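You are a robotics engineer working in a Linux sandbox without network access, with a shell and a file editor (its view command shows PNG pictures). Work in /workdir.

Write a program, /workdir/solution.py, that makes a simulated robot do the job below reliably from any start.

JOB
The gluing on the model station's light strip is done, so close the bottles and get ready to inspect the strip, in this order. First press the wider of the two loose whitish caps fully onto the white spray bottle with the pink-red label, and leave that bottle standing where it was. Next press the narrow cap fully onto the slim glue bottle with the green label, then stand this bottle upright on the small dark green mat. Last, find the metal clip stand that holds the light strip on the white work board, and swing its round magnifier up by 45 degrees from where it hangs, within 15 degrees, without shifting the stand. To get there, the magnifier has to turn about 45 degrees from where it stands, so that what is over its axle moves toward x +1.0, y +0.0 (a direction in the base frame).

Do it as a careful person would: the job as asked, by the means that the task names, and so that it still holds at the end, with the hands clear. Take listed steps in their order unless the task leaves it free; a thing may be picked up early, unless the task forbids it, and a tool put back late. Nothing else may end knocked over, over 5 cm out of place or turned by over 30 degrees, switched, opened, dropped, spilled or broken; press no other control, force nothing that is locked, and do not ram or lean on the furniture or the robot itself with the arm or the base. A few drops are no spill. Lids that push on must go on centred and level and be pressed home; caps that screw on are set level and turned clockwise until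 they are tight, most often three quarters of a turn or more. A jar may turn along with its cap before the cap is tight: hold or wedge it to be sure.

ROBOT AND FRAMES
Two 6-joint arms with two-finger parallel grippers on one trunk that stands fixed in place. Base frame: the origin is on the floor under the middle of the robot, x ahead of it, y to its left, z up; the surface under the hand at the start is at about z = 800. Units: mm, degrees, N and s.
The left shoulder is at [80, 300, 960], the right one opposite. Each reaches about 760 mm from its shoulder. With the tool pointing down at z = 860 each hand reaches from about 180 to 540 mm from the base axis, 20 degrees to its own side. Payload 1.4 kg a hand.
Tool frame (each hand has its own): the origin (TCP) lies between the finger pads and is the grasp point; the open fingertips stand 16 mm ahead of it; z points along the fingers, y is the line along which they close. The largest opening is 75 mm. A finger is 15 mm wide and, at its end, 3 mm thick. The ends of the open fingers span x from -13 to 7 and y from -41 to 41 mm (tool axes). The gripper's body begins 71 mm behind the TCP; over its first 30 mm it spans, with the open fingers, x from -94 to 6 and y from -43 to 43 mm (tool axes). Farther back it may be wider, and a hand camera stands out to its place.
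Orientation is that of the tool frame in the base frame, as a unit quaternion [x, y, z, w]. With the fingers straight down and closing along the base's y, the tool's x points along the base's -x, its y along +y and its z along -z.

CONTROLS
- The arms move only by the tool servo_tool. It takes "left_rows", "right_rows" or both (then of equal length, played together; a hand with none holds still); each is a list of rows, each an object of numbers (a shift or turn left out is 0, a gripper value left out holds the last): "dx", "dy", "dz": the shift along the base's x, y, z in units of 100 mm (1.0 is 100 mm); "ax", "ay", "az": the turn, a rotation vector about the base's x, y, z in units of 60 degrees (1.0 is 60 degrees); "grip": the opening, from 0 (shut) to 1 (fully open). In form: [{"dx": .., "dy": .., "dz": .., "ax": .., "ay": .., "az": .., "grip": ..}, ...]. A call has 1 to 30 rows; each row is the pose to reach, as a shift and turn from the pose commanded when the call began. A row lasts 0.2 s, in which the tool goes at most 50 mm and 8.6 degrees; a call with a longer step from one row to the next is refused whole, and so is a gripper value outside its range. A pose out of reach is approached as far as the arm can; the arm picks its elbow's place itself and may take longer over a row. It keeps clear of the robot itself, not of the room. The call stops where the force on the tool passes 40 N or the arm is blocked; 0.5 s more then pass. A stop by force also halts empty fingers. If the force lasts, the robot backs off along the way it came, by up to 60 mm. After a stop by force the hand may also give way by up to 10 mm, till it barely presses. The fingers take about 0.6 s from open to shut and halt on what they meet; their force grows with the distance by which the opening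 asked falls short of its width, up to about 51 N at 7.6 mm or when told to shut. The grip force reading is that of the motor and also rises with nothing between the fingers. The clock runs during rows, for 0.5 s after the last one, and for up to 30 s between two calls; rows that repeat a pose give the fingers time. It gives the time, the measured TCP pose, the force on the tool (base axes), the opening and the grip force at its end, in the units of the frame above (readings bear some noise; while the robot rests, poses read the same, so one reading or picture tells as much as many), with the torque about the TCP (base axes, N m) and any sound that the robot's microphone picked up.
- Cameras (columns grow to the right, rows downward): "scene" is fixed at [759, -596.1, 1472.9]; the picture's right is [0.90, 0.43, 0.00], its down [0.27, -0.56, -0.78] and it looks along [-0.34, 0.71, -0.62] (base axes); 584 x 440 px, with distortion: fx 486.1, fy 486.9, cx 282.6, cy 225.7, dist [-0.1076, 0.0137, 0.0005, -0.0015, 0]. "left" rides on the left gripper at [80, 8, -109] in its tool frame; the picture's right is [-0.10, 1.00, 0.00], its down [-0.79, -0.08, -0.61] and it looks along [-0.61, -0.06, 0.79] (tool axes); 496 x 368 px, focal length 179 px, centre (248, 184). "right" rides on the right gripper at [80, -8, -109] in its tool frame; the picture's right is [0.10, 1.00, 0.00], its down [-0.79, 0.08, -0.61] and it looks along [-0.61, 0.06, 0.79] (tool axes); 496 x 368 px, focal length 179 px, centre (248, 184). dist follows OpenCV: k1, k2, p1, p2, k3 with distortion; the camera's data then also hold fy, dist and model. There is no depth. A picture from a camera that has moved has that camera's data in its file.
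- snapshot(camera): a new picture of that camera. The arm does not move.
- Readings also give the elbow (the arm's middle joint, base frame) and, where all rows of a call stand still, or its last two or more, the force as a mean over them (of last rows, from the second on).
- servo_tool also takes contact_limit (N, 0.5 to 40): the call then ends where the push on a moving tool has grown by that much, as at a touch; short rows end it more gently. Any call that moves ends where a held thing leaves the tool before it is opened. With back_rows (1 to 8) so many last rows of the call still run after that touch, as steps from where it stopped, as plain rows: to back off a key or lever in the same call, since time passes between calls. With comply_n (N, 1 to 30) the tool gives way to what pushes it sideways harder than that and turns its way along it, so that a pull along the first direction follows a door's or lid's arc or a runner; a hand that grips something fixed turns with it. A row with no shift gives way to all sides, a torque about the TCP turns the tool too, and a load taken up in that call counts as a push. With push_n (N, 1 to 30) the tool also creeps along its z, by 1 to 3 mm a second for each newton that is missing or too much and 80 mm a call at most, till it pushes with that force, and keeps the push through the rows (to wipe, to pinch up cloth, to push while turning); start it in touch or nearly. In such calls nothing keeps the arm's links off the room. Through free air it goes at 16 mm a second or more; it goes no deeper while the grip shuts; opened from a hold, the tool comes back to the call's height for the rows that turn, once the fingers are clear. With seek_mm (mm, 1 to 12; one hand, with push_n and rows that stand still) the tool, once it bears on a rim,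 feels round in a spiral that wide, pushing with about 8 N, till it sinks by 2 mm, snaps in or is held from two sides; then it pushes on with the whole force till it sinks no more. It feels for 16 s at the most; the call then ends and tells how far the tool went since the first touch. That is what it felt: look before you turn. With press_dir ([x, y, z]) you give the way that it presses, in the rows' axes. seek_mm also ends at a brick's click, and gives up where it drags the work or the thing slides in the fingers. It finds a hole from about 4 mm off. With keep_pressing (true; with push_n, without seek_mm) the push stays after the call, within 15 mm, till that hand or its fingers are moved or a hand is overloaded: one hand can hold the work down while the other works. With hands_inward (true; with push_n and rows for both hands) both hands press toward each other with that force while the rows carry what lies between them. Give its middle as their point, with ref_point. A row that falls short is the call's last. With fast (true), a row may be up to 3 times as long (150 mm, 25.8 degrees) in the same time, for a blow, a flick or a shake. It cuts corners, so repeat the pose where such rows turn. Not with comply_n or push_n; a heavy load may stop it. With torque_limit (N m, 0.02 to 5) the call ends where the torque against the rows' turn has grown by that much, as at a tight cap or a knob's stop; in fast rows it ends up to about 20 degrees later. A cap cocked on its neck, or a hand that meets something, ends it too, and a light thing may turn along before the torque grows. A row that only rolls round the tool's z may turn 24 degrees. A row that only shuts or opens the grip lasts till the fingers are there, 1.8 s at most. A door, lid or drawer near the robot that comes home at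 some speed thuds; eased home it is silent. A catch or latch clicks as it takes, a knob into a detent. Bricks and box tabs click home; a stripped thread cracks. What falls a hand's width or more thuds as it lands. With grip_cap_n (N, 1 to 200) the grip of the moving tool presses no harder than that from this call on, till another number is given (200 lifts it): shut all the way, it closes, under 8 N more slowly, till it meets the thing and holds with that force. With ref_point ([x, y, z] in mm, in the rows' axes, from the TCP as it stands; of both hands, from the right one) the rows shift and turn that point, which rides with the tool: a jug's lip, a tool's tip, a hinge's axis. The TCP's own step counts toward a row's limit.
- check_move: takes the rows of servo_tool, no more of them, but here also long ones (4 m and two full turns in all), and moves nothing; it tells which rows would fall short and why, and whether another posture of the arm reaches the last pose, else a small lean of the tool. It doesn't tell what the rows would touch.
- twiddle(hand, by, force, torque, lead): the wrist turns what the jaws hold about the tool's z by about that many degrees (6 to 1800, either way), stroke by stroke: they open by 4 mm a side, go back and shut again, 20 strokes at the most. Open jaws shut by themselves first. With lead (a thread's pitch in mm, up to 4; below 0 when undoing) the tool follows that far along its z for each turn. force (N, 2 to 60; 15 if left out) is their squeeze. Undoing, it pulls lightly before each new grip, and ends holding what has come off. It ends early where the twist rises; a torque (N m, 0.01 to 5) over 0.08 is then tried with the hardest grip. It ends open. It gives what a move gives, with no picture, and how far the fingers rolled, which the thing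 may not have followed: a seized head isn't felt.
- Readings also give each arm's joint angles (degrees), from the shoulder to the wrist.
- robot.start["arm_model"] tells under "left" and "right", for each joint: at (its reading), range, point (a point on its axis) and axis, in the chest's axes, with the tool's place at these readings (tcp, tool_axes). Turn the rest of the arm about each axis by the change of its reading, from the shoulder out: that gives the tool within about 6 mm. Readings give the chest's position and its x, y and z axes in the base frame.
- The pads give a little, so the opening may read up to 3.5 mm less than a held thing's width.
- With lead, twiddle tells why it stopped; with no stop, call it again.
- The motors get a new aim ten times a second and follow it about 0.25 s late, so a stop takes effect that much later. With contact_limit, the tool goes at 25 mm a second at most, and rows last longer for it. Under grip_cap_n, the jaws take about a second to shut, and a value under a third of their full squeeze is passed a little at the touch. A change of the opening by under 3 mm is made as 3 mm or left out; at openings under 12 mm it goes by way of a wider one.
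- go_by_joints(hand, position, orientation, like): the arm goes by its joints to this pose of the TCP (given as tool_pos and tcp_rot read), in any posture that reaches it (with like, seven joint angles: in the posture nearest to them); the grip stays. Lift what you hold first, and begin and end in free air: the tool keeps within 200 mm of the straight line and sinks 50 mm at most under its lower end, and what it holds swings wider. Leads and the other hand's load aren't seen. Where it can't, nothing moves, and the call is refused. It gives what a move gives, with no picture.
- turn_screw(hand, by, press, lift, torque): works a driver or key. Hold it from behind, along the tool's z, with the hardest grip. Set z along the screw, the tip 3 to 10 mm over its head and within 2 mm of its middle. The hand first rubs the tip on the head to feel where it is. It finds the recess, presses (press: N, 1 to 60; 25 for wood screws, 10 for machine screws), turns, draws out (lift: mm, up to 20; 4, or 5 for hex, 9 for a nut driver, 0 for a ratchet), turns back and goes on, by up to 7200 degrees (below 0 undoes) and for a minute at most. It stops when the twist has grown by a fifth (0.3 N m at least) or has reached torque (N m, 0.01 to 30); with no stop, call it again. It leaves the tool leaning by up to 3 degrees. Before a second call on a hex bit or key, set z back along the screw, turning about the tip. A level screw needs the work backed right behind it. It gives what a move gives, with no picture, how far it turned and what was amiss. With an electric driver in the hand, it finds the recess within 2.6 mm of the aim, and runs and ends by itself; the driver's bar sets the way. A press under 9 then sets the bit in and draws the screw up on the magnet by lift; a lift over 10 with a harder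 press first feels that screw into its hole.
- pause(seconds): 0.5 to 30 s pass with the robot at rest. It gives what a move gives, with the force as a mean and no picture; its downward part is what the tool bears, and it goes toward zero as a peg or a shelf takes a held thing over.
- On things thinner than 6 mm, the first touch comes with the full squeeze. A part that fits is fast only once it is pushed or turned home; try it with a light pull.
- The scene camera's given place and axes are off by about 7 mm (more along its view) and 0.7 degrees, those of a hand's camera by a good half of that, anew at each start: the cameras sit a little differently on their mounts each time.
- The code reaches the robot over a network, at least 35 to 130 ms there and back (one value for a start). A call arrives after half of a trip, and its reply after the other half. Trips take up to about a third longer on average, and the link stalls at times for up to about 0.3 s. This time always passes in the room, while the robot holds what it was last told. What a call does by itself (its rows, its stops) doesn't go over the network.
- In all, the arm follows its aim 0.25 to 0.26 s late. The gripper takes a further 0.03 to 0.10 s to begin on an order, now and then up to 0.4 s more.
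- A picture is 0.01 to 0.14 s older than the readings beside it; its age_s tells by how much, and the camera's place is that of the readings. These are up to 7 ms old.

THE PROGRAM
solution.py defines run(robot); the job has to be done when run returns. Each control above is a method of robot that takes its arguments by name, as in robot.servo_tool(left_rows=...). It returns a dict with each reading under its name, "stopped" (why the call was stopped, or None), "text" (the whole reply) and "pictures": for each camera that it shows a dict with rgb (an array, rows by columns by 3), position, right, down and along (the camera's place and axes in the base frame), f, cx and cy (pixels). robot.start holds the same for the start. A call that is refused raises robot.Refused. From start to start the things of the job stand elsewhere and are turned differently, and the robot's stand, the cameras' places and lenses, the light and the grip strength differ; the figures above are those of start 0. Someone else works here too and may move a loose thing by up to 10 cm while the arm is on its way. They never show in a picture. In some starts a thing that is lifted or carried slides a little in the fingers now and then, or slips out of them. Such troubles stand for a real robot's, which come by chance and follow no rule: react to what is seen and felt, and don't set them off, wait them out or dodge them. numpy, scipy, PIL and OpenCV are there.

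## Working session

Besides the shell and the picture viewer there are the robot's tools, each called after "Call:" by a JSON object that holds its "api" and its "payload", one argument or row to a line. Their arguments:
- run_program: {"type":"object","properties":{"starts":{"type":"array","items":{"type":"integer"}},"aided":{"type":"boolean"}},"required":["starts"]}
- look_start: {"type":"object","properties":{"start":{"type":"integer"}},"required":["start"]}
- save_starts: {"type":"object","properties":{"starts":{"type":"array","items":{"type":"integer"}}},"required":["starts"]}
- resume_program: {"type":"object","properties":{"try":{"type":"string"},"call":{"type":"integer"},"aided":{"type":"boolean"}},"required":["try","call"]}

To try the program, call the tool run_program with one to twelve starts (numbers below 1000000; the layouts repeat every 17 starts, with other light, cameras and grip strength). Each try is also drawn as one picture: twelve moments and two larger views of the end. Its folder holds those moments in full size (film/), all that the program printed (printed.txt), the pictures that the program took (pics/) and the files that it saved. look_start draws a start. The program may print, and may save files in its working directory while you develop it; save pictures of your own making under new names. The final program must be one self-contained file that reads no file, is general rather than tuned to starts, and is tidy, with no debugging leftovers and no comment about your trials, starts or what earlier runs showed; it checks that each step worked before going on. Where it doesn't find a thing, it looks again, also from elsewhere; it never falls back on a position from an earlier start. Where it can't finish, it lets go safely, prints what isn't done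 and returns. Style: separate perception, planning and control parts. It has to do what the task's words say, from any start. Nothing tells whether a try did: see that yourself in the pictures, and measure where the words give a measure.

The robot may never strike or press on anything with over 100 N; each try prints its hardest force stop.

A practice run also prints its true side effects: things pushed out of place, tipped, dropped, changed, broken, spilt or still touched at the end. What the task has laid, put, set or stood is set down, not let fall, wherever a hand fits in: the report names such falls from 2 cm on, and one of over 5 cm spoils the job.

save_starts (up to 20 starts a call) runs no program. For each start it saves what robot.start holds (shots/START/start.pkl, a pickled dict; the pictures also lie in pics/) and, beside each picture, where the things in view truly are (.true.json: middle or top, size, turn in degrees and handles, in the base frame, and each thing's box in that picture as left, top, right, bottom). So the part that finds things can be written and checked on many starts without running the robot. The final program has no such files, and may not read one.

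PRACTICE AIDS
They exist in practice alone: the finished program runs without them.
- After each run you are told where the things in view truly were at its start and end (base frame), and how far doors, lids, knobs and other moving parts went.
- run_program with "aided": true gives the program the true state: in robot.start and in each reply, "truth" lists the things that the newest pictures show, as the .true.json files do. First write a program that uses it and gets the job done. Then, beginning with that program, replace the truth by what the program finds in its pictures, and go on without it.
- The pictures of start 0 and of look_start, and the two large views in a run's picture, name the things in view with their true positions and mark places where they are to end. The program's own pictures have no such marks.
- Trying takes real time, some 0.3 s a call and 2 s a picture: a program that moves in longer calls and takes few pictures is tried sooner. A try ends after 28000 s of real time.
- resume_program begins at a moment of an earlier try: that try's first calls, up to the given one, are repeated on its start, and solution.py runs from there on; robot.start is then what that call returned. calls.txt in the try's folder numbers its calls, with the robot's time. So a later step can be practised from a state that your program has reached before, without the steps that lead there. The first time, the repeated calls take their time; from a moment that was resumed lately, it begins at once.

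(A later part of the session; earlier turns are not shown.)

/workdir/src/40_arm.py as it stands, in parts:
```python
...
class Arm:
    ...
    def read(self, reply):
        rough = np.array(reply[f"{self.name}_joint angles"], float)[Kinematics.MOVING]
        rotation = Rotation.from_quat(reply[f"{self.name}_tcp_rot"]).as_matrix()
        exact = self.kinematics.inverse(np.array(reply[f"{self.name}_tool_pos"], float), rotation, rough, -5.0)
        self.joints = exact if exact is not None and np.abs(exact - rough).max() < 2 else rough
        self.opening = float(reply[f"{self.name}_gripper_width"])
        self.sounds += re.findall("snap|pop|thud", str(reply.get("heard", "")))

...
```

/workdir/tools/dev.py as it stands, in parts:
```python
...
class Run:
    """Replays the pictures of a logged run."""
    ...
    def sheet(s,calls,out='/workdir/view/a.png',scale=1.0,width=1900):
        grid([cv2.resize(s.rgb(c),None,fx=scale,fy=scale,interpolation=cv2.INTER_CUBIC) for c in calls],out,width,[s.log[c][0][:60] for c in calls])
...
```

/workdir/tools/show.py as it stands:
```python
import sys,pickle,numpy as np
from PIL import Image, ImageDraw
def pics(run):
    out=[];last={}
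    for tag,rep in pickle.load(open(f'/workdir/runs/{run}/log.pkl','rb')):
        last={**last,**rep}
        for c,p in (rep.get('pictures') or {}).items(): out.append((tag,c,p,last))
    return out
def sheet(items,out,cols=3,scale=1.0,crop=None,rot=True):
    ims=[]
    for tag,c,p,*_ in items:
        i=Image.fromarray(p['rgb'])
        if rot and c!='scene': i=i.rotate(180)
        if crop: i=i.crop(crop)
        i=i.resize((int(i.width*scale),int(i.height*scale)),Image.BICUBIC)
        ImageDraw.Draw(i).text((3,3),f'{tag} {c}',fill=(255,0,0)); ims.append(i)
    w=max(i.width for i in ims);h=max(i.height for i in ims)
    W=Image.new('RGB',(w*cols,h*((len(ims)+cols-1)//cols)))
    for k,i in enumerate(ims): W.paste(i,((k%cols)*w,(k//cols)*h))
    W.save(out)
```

```bash
cd /workdir; cat src/40_arm.py
```

```text
# ======================================================================================================================
# Control
# ======================================================================================================================

class Arm:
    """One arm with its gripper and camera. Its poses are the readings, corrected by what its camera has shown."""

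    FRICTION_LAG = np.array([0.2, 0.55, 0.45, 0.38, 0.25, 0.2])  # how far each joint stays behind its aim
    STIFFNESS = np.radians([80.0, 80.0, 80.0, 10.0, 10.0, 10.0]) * 1000  # N mm for each degree

    def __init__(self, robot, name):
        start = robot.start
        self.robot, self.name = robot, name
        self.kinematics = Kinematics(start["arm_model"][name], start["chest position"], start["chest axes"])
        self.base = self.kinematics.points[0]
        self.side = np.sign(self.base[1])
        self.offsets, self.offset_covariance = np.zeros(6), np.eye(3) * 3.0 ** 2
        self.held = None  # the body between the jaws, in tool axes
        self.sounds = []
        self.read(start)
        self.aim, self.aim_known = self.joints, True
        view = View(start["pictures"][name])
        tcp, rotation = self.pose
        self.camera_position, self.camera_rotation = (view.position - tcp) @ rotation, rotation.T @ view.rotation
        self.camera_checked = False
        self.check_camera(view)

    def read(self, reply):
        rough = np.array(reply[f"{self.name}_joint angles"], float)[Kinematics.MOVING]
        rotation = Rotation.from_quat(reply[f"{self.name}_tcp_rot"]).as_matrix()
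        exact = self.kinematics.inverse(np.array(reply[f"{self.name}_tool_pos"], float), rotation, rough, -5.0)
        self.joints = exact if exact is not None and np.abs(exact - rough).max() < 2 else rough
        self.opening = float(reply[f"{self.name}_gripper_width"])
        self.sounds += re.findall("snap|pop|thud", str(reply.get("heard", "")))

    @property
    def pose(self):
        return self.kinematics.forward(self.joints + self.offsets)

    @property
    def load(self):
        """The held body in the base frame."""
        return self.held.placed(*self.pose)

    def pose_for_load(self, foot, rotation):
        """The pose, turned about like this, in which the held body stands upright on that foot."""
        rotation = turn_onto(rotation @ self.held.axis, UP) @ rotation
        return foot - rotation @ self.held.foot, rotation

    def bearing(self, point):
        return yaw_of(point - self.base)

    def spheres(self):
        """Spheres that hold the whole arm."""
        points = self.kinematics.chain(self.joints + self.offsets)[2]
        links = np.vstack([np.linspace(a, b, 9) for a, b in zip(points[:4], points[1:5])])
        hand = placed_spheres(hand_spheres(self.opening, self.held), [self.pose])
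        return np.vstack([np.c_[links, np.full(len(links), 50.0)], hand + [0, 0, 0, 8]])

    def solve(self, position, rotation, seed=None, margin=3.0):
        """The joint readings at which the tool truly has this pose, or None."""
        seed = np.r_[-self.bearing(position), self.kinematics.zero[1:]] if seed is None else seed
        return self.kinematics.inverse(position, rotation, seed, margin, self.offsets)

    def trace(self, poses, margin=1.5):
        """The joint readings along a row of poses, or None if one is out of reach."""
        path = [self.joints]
        for pose in poses:
            path.append(self.solve(*pose, path[-1], margin))
            if path[-1] is None:
                return None
        return path[1:]

    def bend_for(self, joints, point, force):
        """How far ahead of these joints to aim so that the tool exerts this force at this point."""
        _, _, points, axes = self.kinematics.chain(joints + self.offsets)
        return np.cross(axes, point - points) @ force / self.STIFFNESS

    def can_push(self, pose, force):
        joints = self.solve(*pose)
        if joints is None:
            return False
        aim = joints + self.bend_for(joints, pose[0], -force * UP)
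        return bool(np.all((aim > self.kinematics.limits[:, 0] + 1) & (aim < self.kinematics.limits[:, 1] - 1)))

    def mount(self, view):
        tcp, rotation = self.pose
        view.position, view.rotation = tcp + rotation @ self.camera_position, rotation @ self.camera_rotation

    def check_camera(self, view):
        """Find the camera's true place on the hand from its view of the open fingers."""
        error, quality = camera_mount_error(view, *self.pose, self.opening)
        if quality > 0.6:
            self.camera_position, self.camera_checked = self.camera_position + error, True
            self.mount(view)

    def look(self):
        """A new view from this hand's camera; if it holds something, also a check of where that sits in the jaws."""
        reply = self.robot.snapshot(camera=self.name)
        self.sounds += re.findall("snap|pop|thud", str(reply.get("heard", "")))
        view = View(reply["pictures"][self.name])
        self.mount(view)
        if not self.camera_checked and self.opening > 60 and self.held is None:
            self.check_camera(view)
        cover_gripper(view, *self.pose, self.opening)
        if self.held is not None:
            self.check_load(view)
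            view.cover_body(self.load)
        return view

    def check_load(self, view):
        found = fit_body(view, self.load, tilt_sd=3.0, shift_sd=3.0)
        if found.quality > 0.6:
            self.held = Body(found.shape, found.relative_to(*self.pose).foot, self.held.axis)

    def learn_plumb(self, view, bottle):
        """Correct the wrist's offsets, and the view, so that a standing bottle is upright. Returns that bottle."""
        seen = bottle.relative_to(*self.pose)
        axes = self.kinematics.chain(self.joints + self.offsets)[3][3:, :2].T
        spread = self.offset_covariance + np.eye(3) * 0.2 ** 2
        noise = 2 * bottle.tilt_covariance + np.eye(2) * 0.3 ** 2
        gain = spread @ axes.T @ np.linalg.inv(axes @ spread @ axes.T + noise)
        self.offsets[3:] += gain @ np.degrees(np.cross(bottle.axis, UP))[:2]
        self.offset_covariance = spread - gain @ axes @ spread
        self.mount(view)
        return seen.placed(*self.pose)

    def play(self, aims, opening=None, **options):
        """Run through joint aims, a row each unless they lie too far apart."""
        dense = [self.aim]
        for aim in aims:
            (p0, r0), (p1, r1) = self.kinematics.forward(dense[-1]), self.kinematics.forward(aim)
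            count = 1 + int(max(length(p1 - p0) / 45, length(turn_of(r1 @ r0.T)) / 7.5))
            dense += list(np.linspace(dense[-1], aim, count + 1)[1:])
        for first in range(1, len(dense), 30):
            origin, axes = self.kinematics.forward(self.aim)
            rows = []
            for aim in dense[first:first + 30]:
                position, rotation = self.kinematics.forward(aim)
                values = np.r_[(position - origin) / 100, turn_of(rotation @ axes.T) / 60]
                rows.append(dict(zip(("dx", "dy", "dz", "ax", "ay", "az"), values.tolist())))
                if opening is not None:
                    rows[-1]["grip"] = float(np.clip(opening / FULL_OPENING, 0, 1))
            try:
                reply = self.robot.servo_tool(**{f"{self.name}_rows": rows}, **options)
            except self.robot.Refused as refusal:
                raise Setback(f"a move was refused: {refusal}") from refusal
            self.read(reply)
            self.aim = aim
            if reply["stopped"]:
                self.aim, self.aim_known = self.joints, False
                raise Setback(f"the {self.name} arm was stopped: {reply['stopped']}")

    def follow(self, poses, **options):
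        """Take the tool through these poses, aiming each joint ahead by its friction lag."""
        path = self.trace(poses, margin=0.5)
        if path is None:
            raise Setback(f"a pose is out of the {self.name} arm's reach")
        aims, lead = [], self.aim - self.joints
        for before, joints in zip([self.joints] + path, path):
            lead = np.clip(lead + 6 * (joints - before), -self.FRICTION_LAG, self.FRICTION_LAG)
            aims.append(joints + lead)
        self.play(aims, **options)
        return lead

    def travel(self, goal, obstacles, step=28.0):
        """Go through free air to a pose, easing into it."""
        poses = plan_route(self, goal, obstacles, step)
        lead = self.follow(poses[:-1] + straight(([self.pose] + poses)[-2], goal, step / 3))
        if not self.aim_known:
            self.aim, self.aim_known = self.joints + lead, True

    def slide(self, position, rotation=None, step=4.0):
        """Go slowly and straight to a pose close by."""
        start = self.pose
        self.follow(straight(start, (position, start[1] if rotation is None else rotation), step))

    def push(self, pose, lead, force):
        """Aim so that the held body is pressed down with this force while the tool has this pose."""
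        joints = self.solve(*pose, self.joints, 0.5)
        if joints is None:
            raise Setback(f"the {self.name} arm cannot press there")
        aim = joints + lead + self.bend_for(joints, self.held.placed(*pose).foot, -force * UP)
        count = 1 + int(length(self.kinematics.forward(aim)[0] - self.kinematics.forward(self.aim)[0]) / 8)
        self.play(list(np.linspace(self.aim, aim, count + 1)[1:]) + [aim] * 3)

    def open_to(self, opening):
        self.held = None
        self.play([self.aim] * 2, opening)

    def shut(self, force):
        self.play([self.aim] * 2, 0.0, grip_cap_n=force)
```

```bash
cd /workdir; cat src/50_job.py
```

```text
class Job:
    """The steps of the job, each with its checks."""

    ATTEMPTS = 4
    CAP_GRIP, BOTTLE_GRIP, RING_GRIP = 22.0, 12.0, 3.0
    # Places for the left hand to look round from, mirrored for the right: x, y, yaw and pitch.
    SURVEY_PLACES = [(340, 200, -20, 20), (450, 230, -45, 30), (290, 140, -30, 10), (330, 340, 10, 20)]

    def __init__(self, robot):
        self.robot = robot
        self.arms = [Arm(robot, "left"), Arm(robot, "right")]
        self.bench = Bench()
        self.surveys = 0
        self.taken_at = None  # the pose in which the last thing was gripped

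    def do(self):
        steps = [("find the things", self.find_station),
                 ("cap the spray bottle", lambda: self.close(SPRAY)),
                 ("cap the glue bottle", lambda: self.close(GLUE)),
                 ("stand the glue bottle on the mat", self.stand_on_mat),
                 ("swing the magnifier up", self.raise_magnifier)]
        for arm in self.arms:
            arm.slide(level(arm.pose[0]) + LOOKOUT_HEIGHT * UP, tool_rotation(0, 10), step=20.0)
        for index, (name, step) in enumerate(steps):
            if not self.attempt(name, step):
                print("Not done:", "; ".join(name for name, _ in steps[index:]))
                break
        else:
            print("All done.")
        self.attempt("clear the hands", self.clear_hands)

    def attempt(self, name, step):
        for count in range(self.ATTEMPTS):
            try:
                if count:
                    self.clear_hands()
                    self.survey()
                step()
                return True
            except Setback as setback:
                print(f"While trying to {name}: {setback}.")
        return False

    # ---- Moving about and looking ----

    def obstacles(self, arm, *ignored):
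        other = next(other for other in self.arms if other is not arm)
        position, rotation = other.pose
        hand = [np.r_[point[:2], 2000, 75] for point in (position, position + rotation @ CAMERA_PLACE)]
        return np.vstack([self.bench.obstacles(*ignored), hand])

    def go(self, arm, pose, *ignored):
        arm.travel(pose, self.obstacles(arm, *ignored), 28.0 if arm.held is None else 16.0)

    def rest(self, *arms):
        for arm in arms:
            pose = np.array([310.0, 400.0 * arm.side, LOOKOUT_HEIGHT + 35]), tool_rotation(20 * arm.side, 20)
            if length(arm.pose[0] - pose[0]) > 30:
                self.go(arm, pose)

    def clear_hands(self):
        for arm in self.arms:
            if arm.held is not None:
                self.put_aside(arm)
            elif arm.opening < 20:
                arm.open_to(40)
        self.rest(*self.arms)

    def scene_view(self):
        view = View(self.robot.snapshot(camera="scene")["pictures"]["scene"])
        for arm in self.arms:
            view.cover_spheres(arm.spheres())
        return view

    def survey(self):
        """Place all loose things and the mat, looking from one place after another until none is missing."""
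        self.rest(*self.arms)
        views = [self.scene_view()]
        self.bench.mat = self.bench.mat or find_mat(views[0])
        for _ in self.SURVEY_PLACES:
            x, y, yaw, pitch = self.SURVEY_PLACES[self.surveys % len(self.SURVEY_PLACES)]
            self.surveys += 1
            for arm in self.arms:
                arm.open_to(FULL_OPENING)
                self.go(arm, (np.array([x, y * arm.side, LOOKOUT_HEIGHT + 25]), tool_rotation(yaw * arm.side, pitch)))
                views.append(arm.look())
                bottle = find_any_bottle(views[-1], self.bench.shapes)
                if bottle is not None:
                    arm.learn_plumb(views[-1], bottle)
                self.bench.mat = self.bench.mat or find_mat(views[-1])
            self.rest(*self.arms)
            missing = self.bench.locate_all(views[:1] + views[1:][-4:]) | (set() if self.bench.mat else {"mat"})
            if not missing:
                return
        raise Setback("could not find the " + " and the ".join(sorted(missing)))

    def look_over(self, arm, name):
        """Bring a hand's camera over a thing, and measure it and all around it."""
        for _ in range(3):
            expected = self.bench.bodies[name].foot
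            self.go(arm, plan_lookout(arm, expected, 50.0 if arm.held is None else 10.0))
            view, pose = arm.look(), arm.pose
            found = [self.bench.bodies[name] for name in self.bench.refresh(view)]
            bottles = [body for body in found if body.shape.height > 50]
            if bottles:
                arm.learn_plumb(view, min(bottles, key=lambda bottle: np.trace(bottle.tilt_covariance)))
            for body in found:
                self.bench.put(Body(body.shape, body.relative_to(*pose).placed(*arm.pose).foot, UP))
            if name not in [body.name for body in found]:
                raise Setback(f"the {name} is not where it was seen")
            if length(level(self.bench.bodies[name].foot - expected)) < 35:
                return self.bench.bodies[name]
        raise Setback(f"the {name} does not stay in one place")

    def measure(self, arm, name, view=None, plumb=False):
        """Measure a standing thing from close by."""
        view, known = view or arm.look(), self.bench.bodies[name]
        self.bench.cover_others(view, name)
        body = fit_body(view, known, search=12.0, tilt_sd=2.0 if known.shape.height > 50 else 0.5)
        if body.quality < 0.4 or body.seen < 0.3 or length(body.foot - known.foot) > 22:
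            raise Setback(f"the {name} is not where it was")
        if plumb:
            body = arm.learn_plumb(view, body)
        self.bench.put(Body(body.shape, body.foot, UP))
        return body

    # ---- Picking up and setting down ----

    def pick(self, arm, name, rotation, heights, width, force):
        """Come down on a thing by these heights of the tool over its foot, grip it and lift it."""
        arm.open_to(opening_for(self.bench.bodies[name].shape))
        self.go(arm, grip_pose(self.bench.bodies[name].foot, heights[0], rotation))
        for height in heights[1:]:
            arm.slide(*grip_pose(self.measure(arm, name).foot, height, rotation))
        for tolerance in (1.5, 1.5, 2.0, 2.0, 3.0, 3.0):
            body = self.measure(arm, name)
            position = grip_pose(body.foot, heights[-1], rotation)[0]
            if length((position - arm.pose[0]) * [1, 1, 0.7]) < tolerance:
                break
            arm.slide(position, rotation, step=1.0)
        else:
            raise Setback(f"the jaws do not get round the {name}")
        arm.shut(force)
        if abs(arm.opening - width) > 3.5:
            arm.open_to(opening_for(body.shape))
            raise Setback(f"the jaws did not close on the {name}")
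        seen = Body(body.shape, body.foot, UP).relative_to(*arm.pose)
        arm.held = Body(body.shape, seen.foot * [1, 0, 1], unit(seen.axis * [1, 0, 1]))
        self.bench.take(name)
        self.taken_at = arm.pose
        arm.slide(arm.pose[0] + 20 * UP)
        arm.look()

    def set_down(self, arm, surface):
        """Lower the held thing until the surface bears it, let it go and rise."""
        position, rotation = arm.pose
        stalls = 0
        while stalls < 2:
            height = arm.pose[0][2]
            position = position - 3 * UP
            arm.slide(position, rotation, step=1.5)
            at_rest = height - arm.pose[0][2] < 1.2 and arm.load.foot[2] < surface + 14
            stalls = stalls + 1 if at_rest or arm.pose[0][2] - position[2] > 12 else 0
        arm.slide(arm.pose[0] - 1.5 * UP)
        body = arm.load
        arm.open_to(opening_for(body.shape))
        self.bench.put(Body(body.shape, body.foot, UP))
        arm.slide(arm.pose[0] + 30 * UP, step=8.0)

    def put_aside(self, arm):
        """Put the held thing back where it was taken."""
        if arm.opening < 3:
            self.bench.put(Body(arm.held.shape, level(arm.pose[0]) + BENCH_HEIGHT * UP, UP))
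            arm.open_to(40)
            return
        self.go(arm, shifted(self.taken_at, 20 * UP))
        self.set_down(arm, arm.held.placed(*self.taken_at).foot[2])

    # ---- The steps ----

    def find_station(self):
        if not self.surveys:
            self.survey()
        mat = self.bench.mat
        for along in (160, -160, 320, 0, -320):
            point = mat.middle + along * mat.along
            arm = min(self.arms, key=lambda arm: length(point - arm.base))
            self.rest(*[other for other in self.arms if other is not arm])
            self.go(arm, plan_lookout(arm, point, 120.0))
            magnifier, score = find_magnifier(arm.look())
            if score > 0.5:
                self.bench.magnifier = magnifier
                return
        raise Setback("could not find the magnifier")

    def close(self, closure):
        """Press a cap onto its bottle."""
        arm, pitch = plan_capping(self.arms, closure, self.bench)
        self.rest(*[other for other in self.arms if other is not arm])
        self.look_over(arm, closure.bottle.name)
        cap = self.look_over(arm, closure.cap.name)
        rotation = plan_cap_pick(arm, cap, closure, pitch, self.obstacles(arm, cap.name))[1]
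        if rotation is None:
            raise Setback(f"the {arm.name} hand cannot get at the {cap.name}")
        heights = [closure.grip_height + rise for rise in (28, 12, 0)]
        self.pick(arm, cap.name, rotation, heights, closure.grip_width, self.CAP_GRIP)
        bottle = self.look_over(arm, closure.bottle.name)
        rotation = plan_cap_press(arm, bottle, closure, pitch, self.obstacles(arm, bottle.name))[1]
        if rotation is None:
            raise Setback(f"the {arm.name} hand cannot get at the {bottle.name}")
        self.go(arm, arm.pose_for_load(bottle.point(closure.bottle.height + 18), rotation))
        for ahead in (0.0, 3.0, -3.0, 5.5, -5.5):
            try:
                if self.lower_cap(arm, closure, rotation, ahead) and self.press(arm, closure):
                    break
            except Setback:
                self.lift_cap(arm, closure)
                raise
            self.lift_cap(arm, closure)
        else:
            raise Setback(f"the {cap.name} does not go down on its bottle")
        arm.open_to(opening_for(cap.shape))
        arm.slide(arm.pose[0] + 30 * UP, step=8.0)
        view = arm.look()
        bottle = self.measure(arm, bottle.name, view)
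        gap, score = measure_cap_gap(view, bottle, closure)
        self.bench.put(Body(closure.bottle.topped_by(closure.cap, closure.seat), bottle.foot, UP))

    def lower_cap(self, arm, closure, rotation, ahead):
        """Centre the held cap over its bottle, or that far ahead, and lower it. Tells whether its way was free."""
        top, offset = closure.bottle.height, ahead * unit(level(rotation[:, 2]))
        for tolerance in (0.0, 1.2, 1.2, 1.5, 1.5, 2.0, 2.5):
            bottle = self.measure(arm, closure.bottle.name, plumb=True)
            miss = bottle.point(top) + offset - arm.load.foot
            if length(level(miss)) < tolerance and miss[2] > -9:
                break
            arm.slide(*arm.pose_for_load(bottle.foot + offset + (top + (5 if tolerance else 9)) * UP, rotation), step=2.0)
        else:
            raise Setback(f"the {closure.cap.name} does not come to rest over its bottle")
        for height in np.linspace(top - 1, closure.seat + 7, 1 + round((top - closure.seat - 8) / 4)):
            position, rotation = arm.pose_for_load(bottle.foot + offset + height * UP, rotation)
            arm.slide(position, rotation, step=2.0)
            if arm.pose[0][2] - position[2] > 5.5 or length(arm.pose[0] - position) > 7.5:
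                return False
        return True

    def lift_cap(self, arm, closure):
        """Take the held cap straight up, clear of its bottle."""
        if arm.held is not None:
            bottle = self.bench.bodies[closure.bottle.name]
            arm.slide(*arm.pose_for_load(bottle.point(closure.bottle.height + 12), arm.pose[1]))

    def press(self, arm, closure):
        """Press ever harder until the cap snaps home, then ease off. Tells whether the cap went down to its seat."""
        start, rotation = arm.pose
        seat = self.bench.bodies[closure.bottle.name].point(closure.seat)
        lead = np.clip(arm.aim - arm.joints, -arm.FRICTION_LAG, arm.FRICTION_LAG)
        arm.sounds.clear()
        for force in np.arange(2.0, PRESS_LIMIT + 1, 2.0):
            snapped = arm.sounds[-1:] == ["snap"]
            arm.push((level(start) + arm.pose[0][2] * UP, rotation), lead, force)
            down = arm.load.foot[2] - seat[2] < (8.0 if force < 6 else 4.5)
            if snapped or not down or length(level(arm.pose[0] - start)) > 9:
                break
        for force in np.arange(force - 4, 0, -4):
            arm.push((level(start) + arm.pose[0][2] * UP, rotation), 0.0, force)
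        arm.push(arm.pose, 0.0, 0.0)
        return down or "snap" in arm.sounds

    def stand_on_mat(self):
        name = GLUE.bottle.name
        arm, pitch = plan_carry(self.arms, self.bench.bodies[name], self.bench)
        self.rest(*[other for other in self.arms if other is not arm])
        self.go(arm, plan_lookout(arm, self.bench.mat.middle))
        self.bench.mat = find_mat(arm.look()) or self.bench.mat
        bottle = self.look_over(arm, name)
        rotation = plan_bottle_grip(arm, bottle, pitch, self.obstacles(arm, name))[1]
        _, foot, final_rotation = plan_mat_spot(arm, bottle.shape, pitch, self.bench)
        if rotation is None or foot is None:
            raise Setback(f"the {arm.name} hand cannot carry the {name}")
        heights = [CARRY_GRIP_HEIGHT + rise for rise in (30, 0)]
        self.pick(arm, name, rotation, heights, 2 * bottle.shape.radius - 1, self.BOTTLE_GRIP)
        self.go(arm, arm.pose_for_load(foot + 22 * UP, final_rotation))
        arm.look()
        self.set_down(arm, foot[2])
        self.look_over(arm, name)

    def raise_magnifier(self):
        arm = min(self.arms, key=lambda arm: length(self.bench.magnifier.middle - arm.base))
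        self.rest(*[other for other in self.arms if other is not arm])
        arm.open_to(FULL_OPENING)
        vantage = plan_lookout(arm, self.bench.magnifier.middle, 100.0)
        self.go(arm, vantage)
        ring, score = fit_ring(arm.look(), self.bench.magnifier, 25.0)
        self.bench.magnifier = ring
        for _ in range(3):
            self.swing(arm, ring, SWING + 3)
            self.go(arm, vantage)
            angle, score = measure_swing(arm.look(), ring.hinge)
            self.bench.magnifier = ring = Magnifier(ring.hinge, angle)
            if abs(angle - SWING) < 7:
                return
        raise Setback("the magnifier does not stay at its angle")

    def swing(self, arm, ring, goal):
        """Take the magnifier lightly by its rim and lead it along its arc."""
        position, rotation = plan_ring_grip(arm, ring)
        self.go(arm, (position - 60 * rotation[:, 2], rotation))
        for back in (30, 15, 0):
            ring, score = fit_ring(arm.look(), ring, 15.0)
            if score < 0.45:
                raise Setback("lost sight of the magnifier")
            position, rotation = plan_ring_grip(arm, ring)
            arm.slide(position - back * rotation[:, 2], rotation)
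        arm.shut(self.RING_GRIP)
        if abs(arm.opening - 2 * RING_RADIUS) > 4:
            arm.open_to(FULL_OPENING)
            raise Setback("the jaws did not close on the magnifier")
        gripped = (ring.middle - arm.pose[0]) @ arm.pose[1]
        aimed = reached = ring.angle
        for _ in range(4):
            angles = np.linspace(aimed, np.clip(aimed + goal - reached, goal - 20, goal + 20), 2 + int(abs(goal - reached) / 2))
            arm.follow([plan_ring_grip(arm, Magnifier(ring.hinge, angle)) for angle in angles[1:]])
            aimed, reached = angles[-1], ring.angle_at(arm.pose[0] + arm.pose[1] @ gripped)
            if abs(reached - goal) < 3:
                break
        arm.play([arm.joints] * 2)
        arm.open_to(FULL_OPENING)
        self.bench.magnifier = Magnifier(ring.hinge, reached)
        arm.slide(arm.pose[0] - 60 * arm.pose[1][:, 2], step=8.0)


def run(robot):
    Job(robot).do()
```

```bash
cd /workdir; cat tools/hooks.py tools/dev.py tools/tr.sh tools/build.sh tools/sub.py; ls runs/016*; cat runs/016*/printed.txt | head -30
```

```text
# ---------------- DEV hooks
import pickle, traceback, time as _time, sys as _sys
np.set_printoptions(precision=1,suppress=True,linewidth=220)
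TN={'spray bottle':'glue activator bottle','glue bottle':'instant glue bottle','wide cap':'spray cap','narrow cap':'glue cap'}
class Logger:
    def __init__(s,robot):
        s._r=robot; s.start=robot.start; s.Refused=robot.Refused; s.log=[('start',robot.start)]; s.T={}; s.args=[None]; s.views=[]; s.ev=[]; s._t(robot.start); s.fresh=set()
    def _t(s,rep):
        if rep.get('truth') is not None: s.fresh={t['name'] for t in rep['truth']}
        for t in rep.get('truth') or []: s.T[t['name']]=t
    def __getattr__(s,n):
        f=getattr(s._r,n)
        def call(**kw):
            st=[fr.name for fr in traceback.extract_stack()[:-1] if fr.name not in('<lambda>','wrapped','call','play','follow')]
            tag='/'.join(st[st.index('do')+1:]) if 'do' in st else ''
            tag=tag.replace('attempt/','')
            rep=f(**kw); s._t(rep); s.log.append((f'{len(s.log)} {tag}',rep)); s.args.append((n,kw))
            if rep.get('heard') or rep.get('stopped'): P('  !!',tag,'heard',rep.get('heard'),'stopped',rep.get('stopped'))
            return rep
        return call
    def true(s,n):
        t=s.T.get(TN.get(n,n))
        if t is None: return np.full(3,np.nan)
        return np.array([*t['centre'][:2],t['foot_top_z'][0]],float) if 'foot_top_z' in t else np.array(t['centre'])
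    def save(s): pickle.dump(s.log,open('log.pkl','wb')); pickle.dump(s.args,open('args.pkl','wb')); pickle.dump(s.views,open('views.pkl','wb')); pickle.dump(s.ev,open('ev.pkl','wb'))
LG=None
_out=[]
def P(*a): _out.append(' '.join([str(len(LG.log)-1)]+[('%.2f'%x if isinstance(x,(float,np.floating)) else str(x)) for x in a]))
_print=print
def print(*a): P('PRINT',*a); _print(len(LG.log)-1,*a)
def hook(owner,name,after):
    f=getattr(owner,name) if not isinstance(owner,dict) else owner[name]
    def wrapped(*a,**k):
        r=f(*a,**k); after(r,*a,**k); return r
    if isinstance(owner,dict): owner[name]=wrapped
    else: setattr(owner,name,wrapped)
def B(b): return None if b is None else dict(name=b.name,foot=b.foot,axis=b.axis,q=b.quality,seen=b.seen,h=b.shape.height)
def tstate(n):
    t=LG.T.get(TN.get(n,n),{}); return (t.get('centre'),t.get('tilt'))
def _look(v,a):
    LG.views.append(dict(call=len(LG.log)-1,tag=LG.log[-1][0],arm=a.name,position=v.position,rotation=v.rotation,pose=a.pose,opening=a.opening,held=B(a.held),hidden=np.packbits(v.hidden),T=dict(LG.T),bodies={k:B(b) for k,b in JOB.bench.bodies.items()},joints=a.joints,offsets=a.offsets.copy()))
hook(Arm,'look',_look)
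hook(Job,'scene_view',lambda v,j:LG.views.append(dict(call=len(LG.log)-1,tag=LG.log[-1][0],arm='scene',position=v.position,rotation=v.rotation,hidden=np.packbits(v.hidden),T=dict(LG.T))))
hook(Arm,'learn_plumb',lambda r,a,v,b:P('   plumb',a.name,b.name,'tilt',np.degrees(b.axis[:2]),'off',a.offsets[3:]))
def _fit(r,v,g,**k):
    P('   fit',r.name,r.foot,'err',r.foot-LG.true(r.name),'moved',r.foot-g.foot,'tilt %.1f q %.2f seen %.2f'%(r.tilt,r.quality,r.seen),'d %.0f'%v.depth(r.middle),LG.log[-1][0].split(' ')[-1])
    LG.ev.append(('fit',len(LG.log)-1,B(r),k))
hook(globals(),'fit_body',_fit)
hook(Bench,'locate_all',lambda r,b,v:[P('located',n,x.foot,'err',x.foot-LG.true(n),'support',x.quality) for n,x in b.bodies.items()]+[P('missing',r)])
hook(globals(),'find_mat',lambda r,v,**k:P('mat',r and (r.middle,r.middle-LG.true('small craft mat'),yaw_of(r.across))))
hook(globals(),'fit_ring',lambda r,v,g,s:P('   ring',r[0].middle,'err',r[0].middle-LG.true('magnifier'),'score',r[1]))
hook(globals(),'measure_swing',lambda r,v,h:P('swing',r,'true',LG.T['magnifier']['now'] if 'magnifier' in LG.T else None))
hook(globals(),'plan_capping',lambda r,*a:P('plan capping',r[0].name,r[1]))
hook(globals(),'plan_carry',lambda r,*a:P('plan carry',r[0].name,r[1]))
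def _push(r,a,pose,lead,f):
    n=a.held.name; b={'wide cap':'spray bottle','narrow cap':'glue bottle'}[n]; u=unit(level(pose[1][:,2])); F=np.array([u,np.cross(UP,u),UP])
    P('   push',f,'at',F@(a.load.foot-JOB.bench.bodies[b].point(98 if n=='wide cap' else 77)),'w',a.opening,'F',np.array(LG.log[-1][1].get(a.name+'_mean force',[0,0,0])),tstate(n),tstate(b))
hook(Arm,'push',_push)
def _meas(r,j,a,name,*x,**k):
    if a.held is not None and a.held.name in('wide cap','narrow cap') and LG.T:
        u=unit(level(a.pose[1][:,2])); F=np.array([u,np.cross(UP,u),UP]); H={'wide cap':28,'narrow cap':22.6}[a.held.name]
        c=np.array(LG.T[TN[a.held.name]]['centre']); b=np.array(LG.T[TN[name]]['centre'])*[1,1,0]+[0,0,800]
        e=F@((a.load.point(H/2)-r.foot)-(c-b)); P('ALIGN',a.held.name,'est-true',e,'est',F@(a.load.foot-r.point(r.shape.height)),'held',a.held.foot); LG.ev.append(('align',len(LG.log)-1,a.held.name,e,F,c-b))
hook(Job,'measure',_meas)
hook(globals(),'measure_cap_gap',lambda r,v,b,c:P('GAP',c.cap.name,'%.2f %.2f'%r,tstate(c.cap.name),tstate(c.bottle.name)))
hook(Job,'lower_cap',lambda r,j,a,c,ro,ah:P('LOWER',c.cap.name,ah,r))
hook(Job,'press',lambda r,j,a,c:P('PRESS',c.cap.name,r,a.sounds))
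hook(Arm,'shut',lambda r,a,f:P('shut',a.name,'w',a.opening,'f',LG.log[-1][1][a.name+'_finger_force']))
def _slide(r,a,p,rot=None,**k):
    P('   slide',a.name,'miss',a.pose[0]-p,*((a.held.name,a.load.foot,'w',a.opening,tstate(a.held.name)) if a.held is not None else ()))
hook(Arm,'slide',_slide)
hook(Arm,'travel',lambda r,a,g,*x:P('go',a.name,g[0],'yaw %.0f pitch %.0f'%(yaw_of(g[1][:,2]),angle_between(g[1][:,2],-UP)),'miss',a.pose[0]-g[0],'rows',len(LG.args[-1][1][a.name+'_rows']),'t',LG.log[-1][1].get('time')))
def _follow(r,a,poses,**k):
    if 'swing' in LG.log[-1][0] and 'magnifier' in LG.T:
        s=LG.T.get('helping-hands stand',{}); P('   follow','miss',a.pose[0]-poses[-1][0],'w',a.opening,'ring',LG.T['magnifier']['now'],'stand',s.get('centre'),s.get('yaw'),s.get('tilt'))
hook(Arm,'follow',_follow)
JOB=None
def run(robot):
    global LG,JOB
    LG=Logger(robot); t0=_time.process_time()
    try:
        JOB=Job(LG); JOB.do()
    except Exception:
        print(traceback.format_exc()[-1500:])
    finally:
        P('cpu',_time.process_time()-t0,'time',LG.log[-1][1].get('time'))
        LG.save(); open('trace.txt','w').write('\n'.join(_out)+'\n')
import sys,glob,pickle,json,os,time; sys.path.insert(0,'/workdir/tools')
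for f in sorted(glob.glob('/workdir/src/*.py')): exec(compile(open(f).read(),f,'exec'))
from show import pics, sheet
from PIL import Image
np.set_printoptions(precision=2,suppress=True,linewidth=200)
NAMES={'spray bottle':'glue activator bottle','glue bottle':'instant glue bottle','wide cap':'spray cap','narrow cap':'glue cap'}
def start(s): return pickle.load(open(f'/workdir/shots/{s}/start.pkl','rb'))
def truth(s):
    T={}
    for c in ['scene','left','right']:
        for t in json.load(open(f'/workdir/shots/{s}/pics/000_{c}.true.json'))['things']: T.setdefault(t['name'],t)
    return T
def draw(v,fits,pad=12,size=300,flip=True):
    uv=np.vstack([f.uv for f in fits]); H,W=v.colour.shape[:2]
    x0,y0=np.clip(uv.min(0)-pad,0,[W-10,H-10]).astype(int); x1,y1=np.clip(uv.max(0)+pad,10,[W,H]).astype(int)
    S=size/max(y1-y0,x1-x0)
    im=cv2.resize(np.clip(v.colour[y0:y1,x0:x1]*1.15,0,255).astype(np.uint8),None,fx=S,fy=S,interpolation=cv2.INTER_CUBIC)
    for f in fits:
        for p,w,s in zip(f.uv,f.w,v.sees(f.uv)):
            cv2.circle(im,tuple(np.round(((np.clip(p,-999,999)-[x0,y0]+.5)*S-.5)*16).astype(int).tolist()),12,(0,255,0) if w>0.3 else (0,0,255) if not s else (255,0,0),-1,cv2.LINE_AA,4)
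    return np.ascontiguousarray(im[::-1,::-1] if flip and v.dist is None else im)
def grid(ims,out,width=1900,labels=None):
    rows=[[]];x=0
    for k,i in enumerate(ims):
        i=np.ascontiguousarray(i)
        if labels: cv2.putText(i,str(labels[k]),(2,12),0,0.4,(255,255,255),1,cv2.LINE_AA)
        if x+i.shape[1]>width and rows[-1]: rows.append([]);x=0
        rows[-1].append(i);x+=i.shape[1]+3
    R=[]
    for r in rows:
        h=max(i.shape[0] for i in r); R.append(np.hstack([np.pad(i,((0,h-i.shape[0]+3),(0,3),(0,0))) for i in r]))
    w=max(r.shape[1] for r in R)
    Image.fromarray(np.vstack([np.pad(r,((0,0),(0,w-r.shape[1]),(0,0))) for r in R])).save(out)
class Run:
    """Replays the pictures of a logged run."""
    def __init__(s,run):
        d=glob.glob(f'/workdir/runs/{run}*')[0]; s.name=os.path.basename(d)
        s.log=pickle.load(open(d+'/log.pkl','rb')); s.views=pickle.load(open(d+'/views.pkl','rb'))
    def view(s,m):
        if isinstance(m,int): m=next(x for x in s.views if x['call']==m)
        v=View(s.log[m['call']][1]['pictures'][m['arm']]); v.position,v.rotation=m['position'],m['rotation']
        v.hidden=np.unpackbits(m['hidden'])[:v.hidden.size].reshape(v.hidden.shape); v.meta=m; return v
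    def rgb(s,call):
        (c,p),=s.log[call][1]['pictures'].items(); return p['rgb'] if c=='scene' else np.ascontiguousarray(p['rgb'][::-1,::-1])
    def sheet(s,calls,out='/workdir/view/a.png',scale=1.0,width=1900):
        grid([cv2.resize(s.rgb(c),None,fx=scale,fy=scale,interpolation=cv2.INTER_CUBIC) for c in calls],out,width,[s.log[c][0][:60] for c in calls])
def tfoot(m,name):
    t=m['T'].get(NAMES[name]); return None if t is None else np.array([*t['centre'][:2],t['foot_top_z'][0]])
#!/bin/bash
# usage: tr.sh run from to [regex]
f=$(ls -d /workdir/runs/$1*|head -1)/trace.txt
awk -v a=${2:-0} -v b=${3:-9999} '$1>=a && $1<=b' $f | grep -E "${4:-.}" | sed -E 's/  */ /g; s/\[ /[/g; s/\.0([],])/\1/g; s/ (close|survey|stand_on_mat|find_station|raise_magnifier)\/[a-z_\/]*$//' | cut -c1-170 | head -${5:-90}
#!/bin/bash
cd /workdir
if [ "$1" = final ]; then cat src/*.py | grep -v '# DEV' > solution.py; else cat src/*.py tools/hooks.py $1 > solution.py; fi
python -c "import ast;ast.parse(open('/workdir/solution.py').read())" && wc -l solution.py
def sub(p,*pairs):
    p='/workdir/'+(p if '/' in p else 'src/'+p); s=open(p).read()
    for a,b in zip(pairs[::2],pairs[1::2]):
        assert s.count(a)==1,(p,a,s.count(a)); s=s.replace(a,b)
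    open(p,'w').write(s)
args.pkl
calls.txt
ev.pkl
film
film.png
log.pkl
pics
printed.txt
solution.py
trace.txt
views.pkl
120 While trying to stand the glue bottle on the mat: the glue bottle is not where it was.
145 While trying to stand the glue bottle on the mat: the glue bottle is not where it was.
164 While trying to stand the glue bottle on the mat: the glue bottle is not where it was.
185 While trying to stand the glue bottle on the mat: the glue bottle is not where it was.
185 Not done: stand the glue bottle on the mat; swing the magnifier up
```

```bash
cd /workdir; bash tools/tr.sh 016 0 400 'ALIGN|GAP|PRESS|LOWER|fit|!!' 110 | cut -c1-200 | tail -75
```

```text
47 LOWER wide cap 0.00 True
52 !! close/press/push heard snap stopped None
56 PRESS wide cap True ['snap']
59 fit spray bottle [425. -13.6 796. ] err [12. 1.4 -4. ] moved [-0.3 -0.9 -0.2] tilt 0.2 q 0.67 seen 1.00 d 163
59 GAP wide cap 1.25 0.93 ([413, -15, 912], 0) ([413, -15, 852], 0)
62 fit spray bottle [416.1 -3.8 791.6] err [3.1 11.2 -8.4] moved [3.7 -10. -8.4] tilt 1.5 q 0.83 seen 1.00 d 222
62 fit glue bottle [473.2 139.2 797.1] err [-1.8 14.2 -2.9] moved [1.6 0.5 -2.9] tilt 1.3 q 0.92 seen 1.00 d 213
62 fit narrow cap [484.4 242.3 802.9] err [-5.6 12.3 2.9] moved [-2.6 -0.2 2.9] tilt 1.3 q 0.80 seen 1.00 d 191
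64 fit spray bottle [419.7 -6.9 792.4] err [6.7 8.1 -7.6] moved [3.7 -9.7 -7.6] tilt 0.6 q 0.84 seen 0.76 d 207
64 fit glue bottle [477.3 137.4 797.4] err [2.3 12.4 -2.6] moved [2.9 -1.9 -2.6] tilt 0.5 q 0.92 seen 1.00 d 235
64 fit narrow cap [488.1 241.4 803.4] err [-1.9 11.4 3.4] moved [-1.7 0.5 3.4] tilt 0.8 q 0.87 seen 1.00 d 237
67 fit narrow cap [493. 237.7 799.9] err [3. 7.7 -0.1] moved [2.4 -2.3 -4.3] tilt 0.3 q 0.85 seen 1.00 d 162
69 fit narrow cap [493.7 235.3 798.6] err [3.7 5.3 -1.4] moved [0.7 -2.4 -1.3] tilt 0.3 q 0.83 seen 1.00 d 151
71 fit narrow cap [493.7 234.9 798.5] err [3.7 4.9 -1.5] moved [0. -0.4 -0. ] tilt 0.4 q 0.87 seen 1.00 d 147
74 fit narrow cap [493.3 234.5 816.3] err [4.3 4.5 -0.7] moved [0.2 -0.2 0.2] tilt 0.6 q 0.78 seen 0.55 d 146
76 fit narrow cap [472.2 136.6 940.1] err [3.2 6.6 1.1] moved [-1.7 0.8 1.2] tilt 1.1 q 0.66 seen 0.49 d 144
76 fit spray bottle [421.9 -10.7 796.1] err [8.9 4.3 -3.9] moved [2.3 -4.9 -3.9] tilt 0.1 q 0.79 seen 1.00 d 196
76 fit glue bottle [481.6 131.6 798.7] err [6.6 6.6 -1.3] moved [0.5 0.9 -1.3] tilt 0.6 q 0.93 seen 1.00 d 194
78 fit narrow cap [478.6 133.3 913.8] err [-0.4 7.3 2.8] moved [-3.2 1.4 2.3] tilt 1.7 q 0.81 seen 0.41 d 140
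78 fit glue bottle [481.4 131.1 798.4] err [6.4 6.1 -1.6] moved [-0. -0.4 -0.2] tilt 0.6 q 0.94 seen 1.00 d 174
78 ALIGN narrow cap est-true [-7.2 -0.6 4.7] est [-3.7 2.1 20.4] held [9.1 0. 15.9]
80 fit narrow cap [484.7 128.1 899.7] err [3.7 5.1 0.7] moved [3.1 -1.3 -2.3] tilt 1.4 q 0.88 seen 0.49 d 144
80 fit glue bottle [481.6 129.1 799. ] err [6.6 4.1 -1. ] moved [-0.1 0. 0.3] tilt 0.5 q 0.90 seen 1.00 d 165
80 ALIGN narrow cap est-true [-2.9 -0.1 2. ] est [4.1 0.4 5.7] held [7.3 -0.1 19.6]
82 fit narrow cap [482.3 128.4 896.9] err [4.3 5.4 0.9] moved [0.6 -0.3 -0.4] tilt 1.4 q 0.89 seen 0.47 d 145
82 fit glue bottle [482. 129.1 799.2] err [7. 4.1 -0.8] moved [0.9 0.1 0.4] tilt 0.6 q 0.93 seen 0.98 d 167
82 ALIGN narrow cap est-true [-2.7 0.3 1. ] est [1.5 -0.3 2.7] held [7. -0.1 20.3]
84 fit narrow cap [483.1 130.1 896.8] err [4.1 7.1 0.8] moved [0.6 -0.2 -0.4] tilt 0.6 q 0.86 seen 0.50 d 146
84 fit glue bottle [481.4 131. 799.6] err [6.4 6. -0.4] moved [-0. 1.9 0.5] tilt 0.5 q 0.92 seen 0.98 d 167
84 ALIGN narrow cap est-true [-2.3 0.2 0.5] est [2.8 -0.1 2.2] held [6.6 -0.1 20.9]
86 fit narrow cap [481.7 131.5 897.1] err [4.7 6.5 0.1] moved [0.2 -0.1 -0.1] tilt 0.7 q 0.89 seen 0.53 d 146
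86 fit glue bottle [481. 130.9 798.9] err [6. 5.9 -1.1] moved [0.2 -0.3 -0.6] tilt 0.5 q 0.92 seen 0.98 d 169
86 ALIGN narrow cap est-true [-1.2 -0. 0.5] est [1.1 0.6 3.2] held [6.5 -0.1 21.1]
89 LOWER narrow cap 0.00 True
94 !! close/press/push heard snap stopped None
98 PRESS narrow cap True ['snap']
101 fit glue bottle [479.5 129.8 799.3] err [4.5 4.8 -0.7] moved [-1.1 -1.6 0.5] tilt 0.2 q 0.83 seen 1.00 d 173
101 GAP narrow cap -0.25 0.93 ([475, 125, 888], 0) ([475, 125, 847], 0)
105 fit spray bottle [422.3 -10.6 797.6] err [9.3 4.4 -2.4] moved [1.8 -4. -2.4] tilt 0.6 q 0.86 seen 1.00 d 231
105 fit glue bottle [478.7 132.4 800.4] err [3.7 7.4 0.4] moved [0.6 -0.1 0.4] tilt 0.7 q 0.90 seen 1.00 d 224
108 fit glue bottle [483.4 129.7 796.8] err [8.4 4.7 -3.2] moved [3. -3. -4.] tilt 0.4 q 0.67 seen 1.00 d 149
110 fit glue bottle [479.4 131.2 799.5] err [4.4 6.2 -0.5] moved [-4. 1.5 2.8] tilt 2.5 q 0.43 seen 0.80 d 141
112 fit glue bottle [477.9 130.9 800.4] err [2.9 5.9 0.4] moved [-1.5 -0.3 0.9] tilt 1.3 q 0.45 seen 0.80 d 141
114 fit glue bottle [480.4 128.8 798.9] err [5.4 3.8 -1.1] moved [2.5 -2.1 -1.5] tilt 2.8 q 0.44 seen 0.83 d 149
116 fit glue bottle [475.9 130.5 801.2] err [0.9 5.5 1.2] moved [-4.5 1.8 2.3] tilt 1.1 q 0.41 seen 0.81 d 136
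118 fit glue bottle [479.6 129.1 799.3] err [4.6 4.1 -0.7] moved [3.7 -1.5 -1.8] tilt 3.1 q 0.43 seen 0.83 d 151
120 fit glue bottle [490.4 123.6 793.4] err [15.4 -1.4 -6.6] moved [10.7 -5.5 -5.9] tilt 3.2 q 0.32 seen 0.92 d 154
125 fit spray bottle [420.7 -13.2 795.8] err [7.7 1.8 -4.2] moved [1.4 -7.4 -4.2] tilt 0.9 q 0.81 seen 1.00 d 338
125 fit glue bottle [477. 136.1 804. ] err [2. 11.1 4. ] moved [-2.5 3.2 4. ] tilt 1.8 q 0.82 seen 1.00 d 270
128 fit spray bottle [422.7 -13.5 796.3] err [9.7 1.5 -3.7] moved [0.4 5.1 -3.7] tilt 1.7 q 0.76 seen 1.00 d 308
128 fit glue bottle [486.1 127.2 795.2] err [11.1 2.2 -4.8] moved [2.2 13.8 -4.8] tilt 5.6 q 0.64 seen 1.00 d 447
134 fit spray bottle [424.7 -9.8 797.2] err [11.7 5.2 -2.8] moved [2.2 -3.7 -2.8] tilt 0.7 q 0.84 seen 1.00 d 240
134 fit glue bottle [479.8 133.9 801.1] err [4.8 8.9 1.1] moved [-0. -0.2 1.1] tilt 1.2 q 0.91 seen 1.00 d 229
137 fit glue bottle [484.5 130.2 796.7] err [9.5 5.2 -3.3] moved [4.4 -4.4 -4.5] tilt 0.3 q 0.66 seen 1.00 d 148
139 fit glue bottle [478.6 130.6 799.3] err [3.6 5.6 -0.7] moved [-5.9 0.4 2.6] tilt 3.4 q 0.47 seen 0.80 d 139
141 fit glue bottle [480.4 129.8 798.8] err [5.4 4.8 -1.2] moved [1.8 -0.8 -0.5] tilt 3.8 q 0.42 seen 0.83 d 148
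143 fit glue bottle [484.8 127.3 796.8] err [9.8 2.3 -3.2] moved [4.4 -2.5 -2. ] tilt 1.9 q 0.41 seen 0.87 d 146
145 fit glue bottle [489.7 124.3 793.9] err [14.7 -0.7 -6.1] moved [4.9 -3. -3. ] tilt 3.4 q 0.35 seen 0.86 d 149
150 fit spray bottle [421.6 -7.1 797.6] err [8.6 7.9 -2.4] moved [2.3 -2.9 -2.4] tilt 0.5 q 0.85 seen 1.00 d 367
150 fit glue bottle [439.6 -34.6 828.4] err [-35.4 -159.6 28.4] moved [-33. 27.9 28.4] tilt 6.9 q 0.42 seen 0.79 d 379
153 fit spray bottle [418.7 -7.6 791.7] err [5.7 7.4 -8.3] moved [6.3 6.8 -8.3] tilt 2.2 q 0.62 seen 1.00 d 351
153 fit glue bottle [398.5 -29. 847.9] err [-76.5 -154. 47.9] moved [-37.7 -35.9 47.9] tilt 1.7 q 0.44 seen 1.00 d 299
159 fit spray bottle [424.6 -9.7 797.7] err [11.6 5.3 -2.3] moved [1.5 -3. -2.3] tilt 0.8 q 0.86 seen 1.00 d 243
159 fit glue bottle [480.5 133.4 801.7] err [5.5 8.4 1.7] moved [-0.2 0.1 1.7] tilt 1.4 q 0.90 seen 1.00 d 233
162 fit glue bottle [483.6 130.6 796.9] err [8.6 5.6 -3.1] moved [3.5 -3.2 -4.6] tilt 0.2 q 0.69 seen 1.00 d 148
164 fit glue bottle [485.3 127.1 795.7] err [10.3 2.1 -4.3] moved [1.7 -3.5 -1.2] tilt 1.4 q 0.39 seen 0.84 d 146
169 fit spray bottle [420.5 -13.1 787.3] err [7.5 1.9 -12.7] moved [9. -16. -12.7] tilt 0.8 q 0.94 seen 0.41 d 258
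169 fit glue bottle [472.2 136.8 797.7] err [-2.8 11.8 -2.3] moved [4. -2.3 -2.3] tilt 1.8 q 0.85 seen 1.00 d 314
172 fit spray bottle [421. -11.8 789.2] err [8. 3.2 -10.8] moved [8.5 13.2 -10.8] tilt 1.3 q 0.74 seen 0.49 d 247
172 fit glue bottle [368.7 -96.2 859.6] err [-106.3 -221.2 59.6] moved [-38.5 -66.2 59.6] tilt 5.7 q 0.72 seen 0.47 d 177
178 fit spray bottle [422.4 -8.9 795.5] err [9.4 6.1 -4.5] moved [3.2 -5.6 -4.5] tilt 0.3 q 0.83 seen 1.00 d 247
178 fit glue bottle [477.9 134.7 800.5] err [2.9 9.7 0.5] moved [0. 0.2 0.5] tilt 1.0 q 0.90 seen 1.00 d 238
181 fit glue bottle [483.4 131.6 796.3] err [8.4 6.6 -3.7] moved [5.2 -3.4 -4.2] tilt 1.1 q 0.69 seen 1.00 d 152
183 fit glue bottle [478.3 131.1 798.7] err [3.3 6.1 -1.3] moved [-5.1 -0.5 2.4] tilt 3.0 q 0.43 seen 0.80 d 141
185 fit glue bottle [485.8 126.6 806.1] err [10.8 1.6 6.1] moved [7.4 -4.4 7.4] tilt 0.5 q 0.27 seen 0.79 d 147
```

```bash
cd /workdir; cat > tools/t17.py <<'E'
exec(open('/workdir/tools/dev.py').read())
r=Run('016')
r.sheet([74,76,78,86,105,108,110,120],scale=0.95)
E
python tools/t17.py
```

```text
(no output)
```

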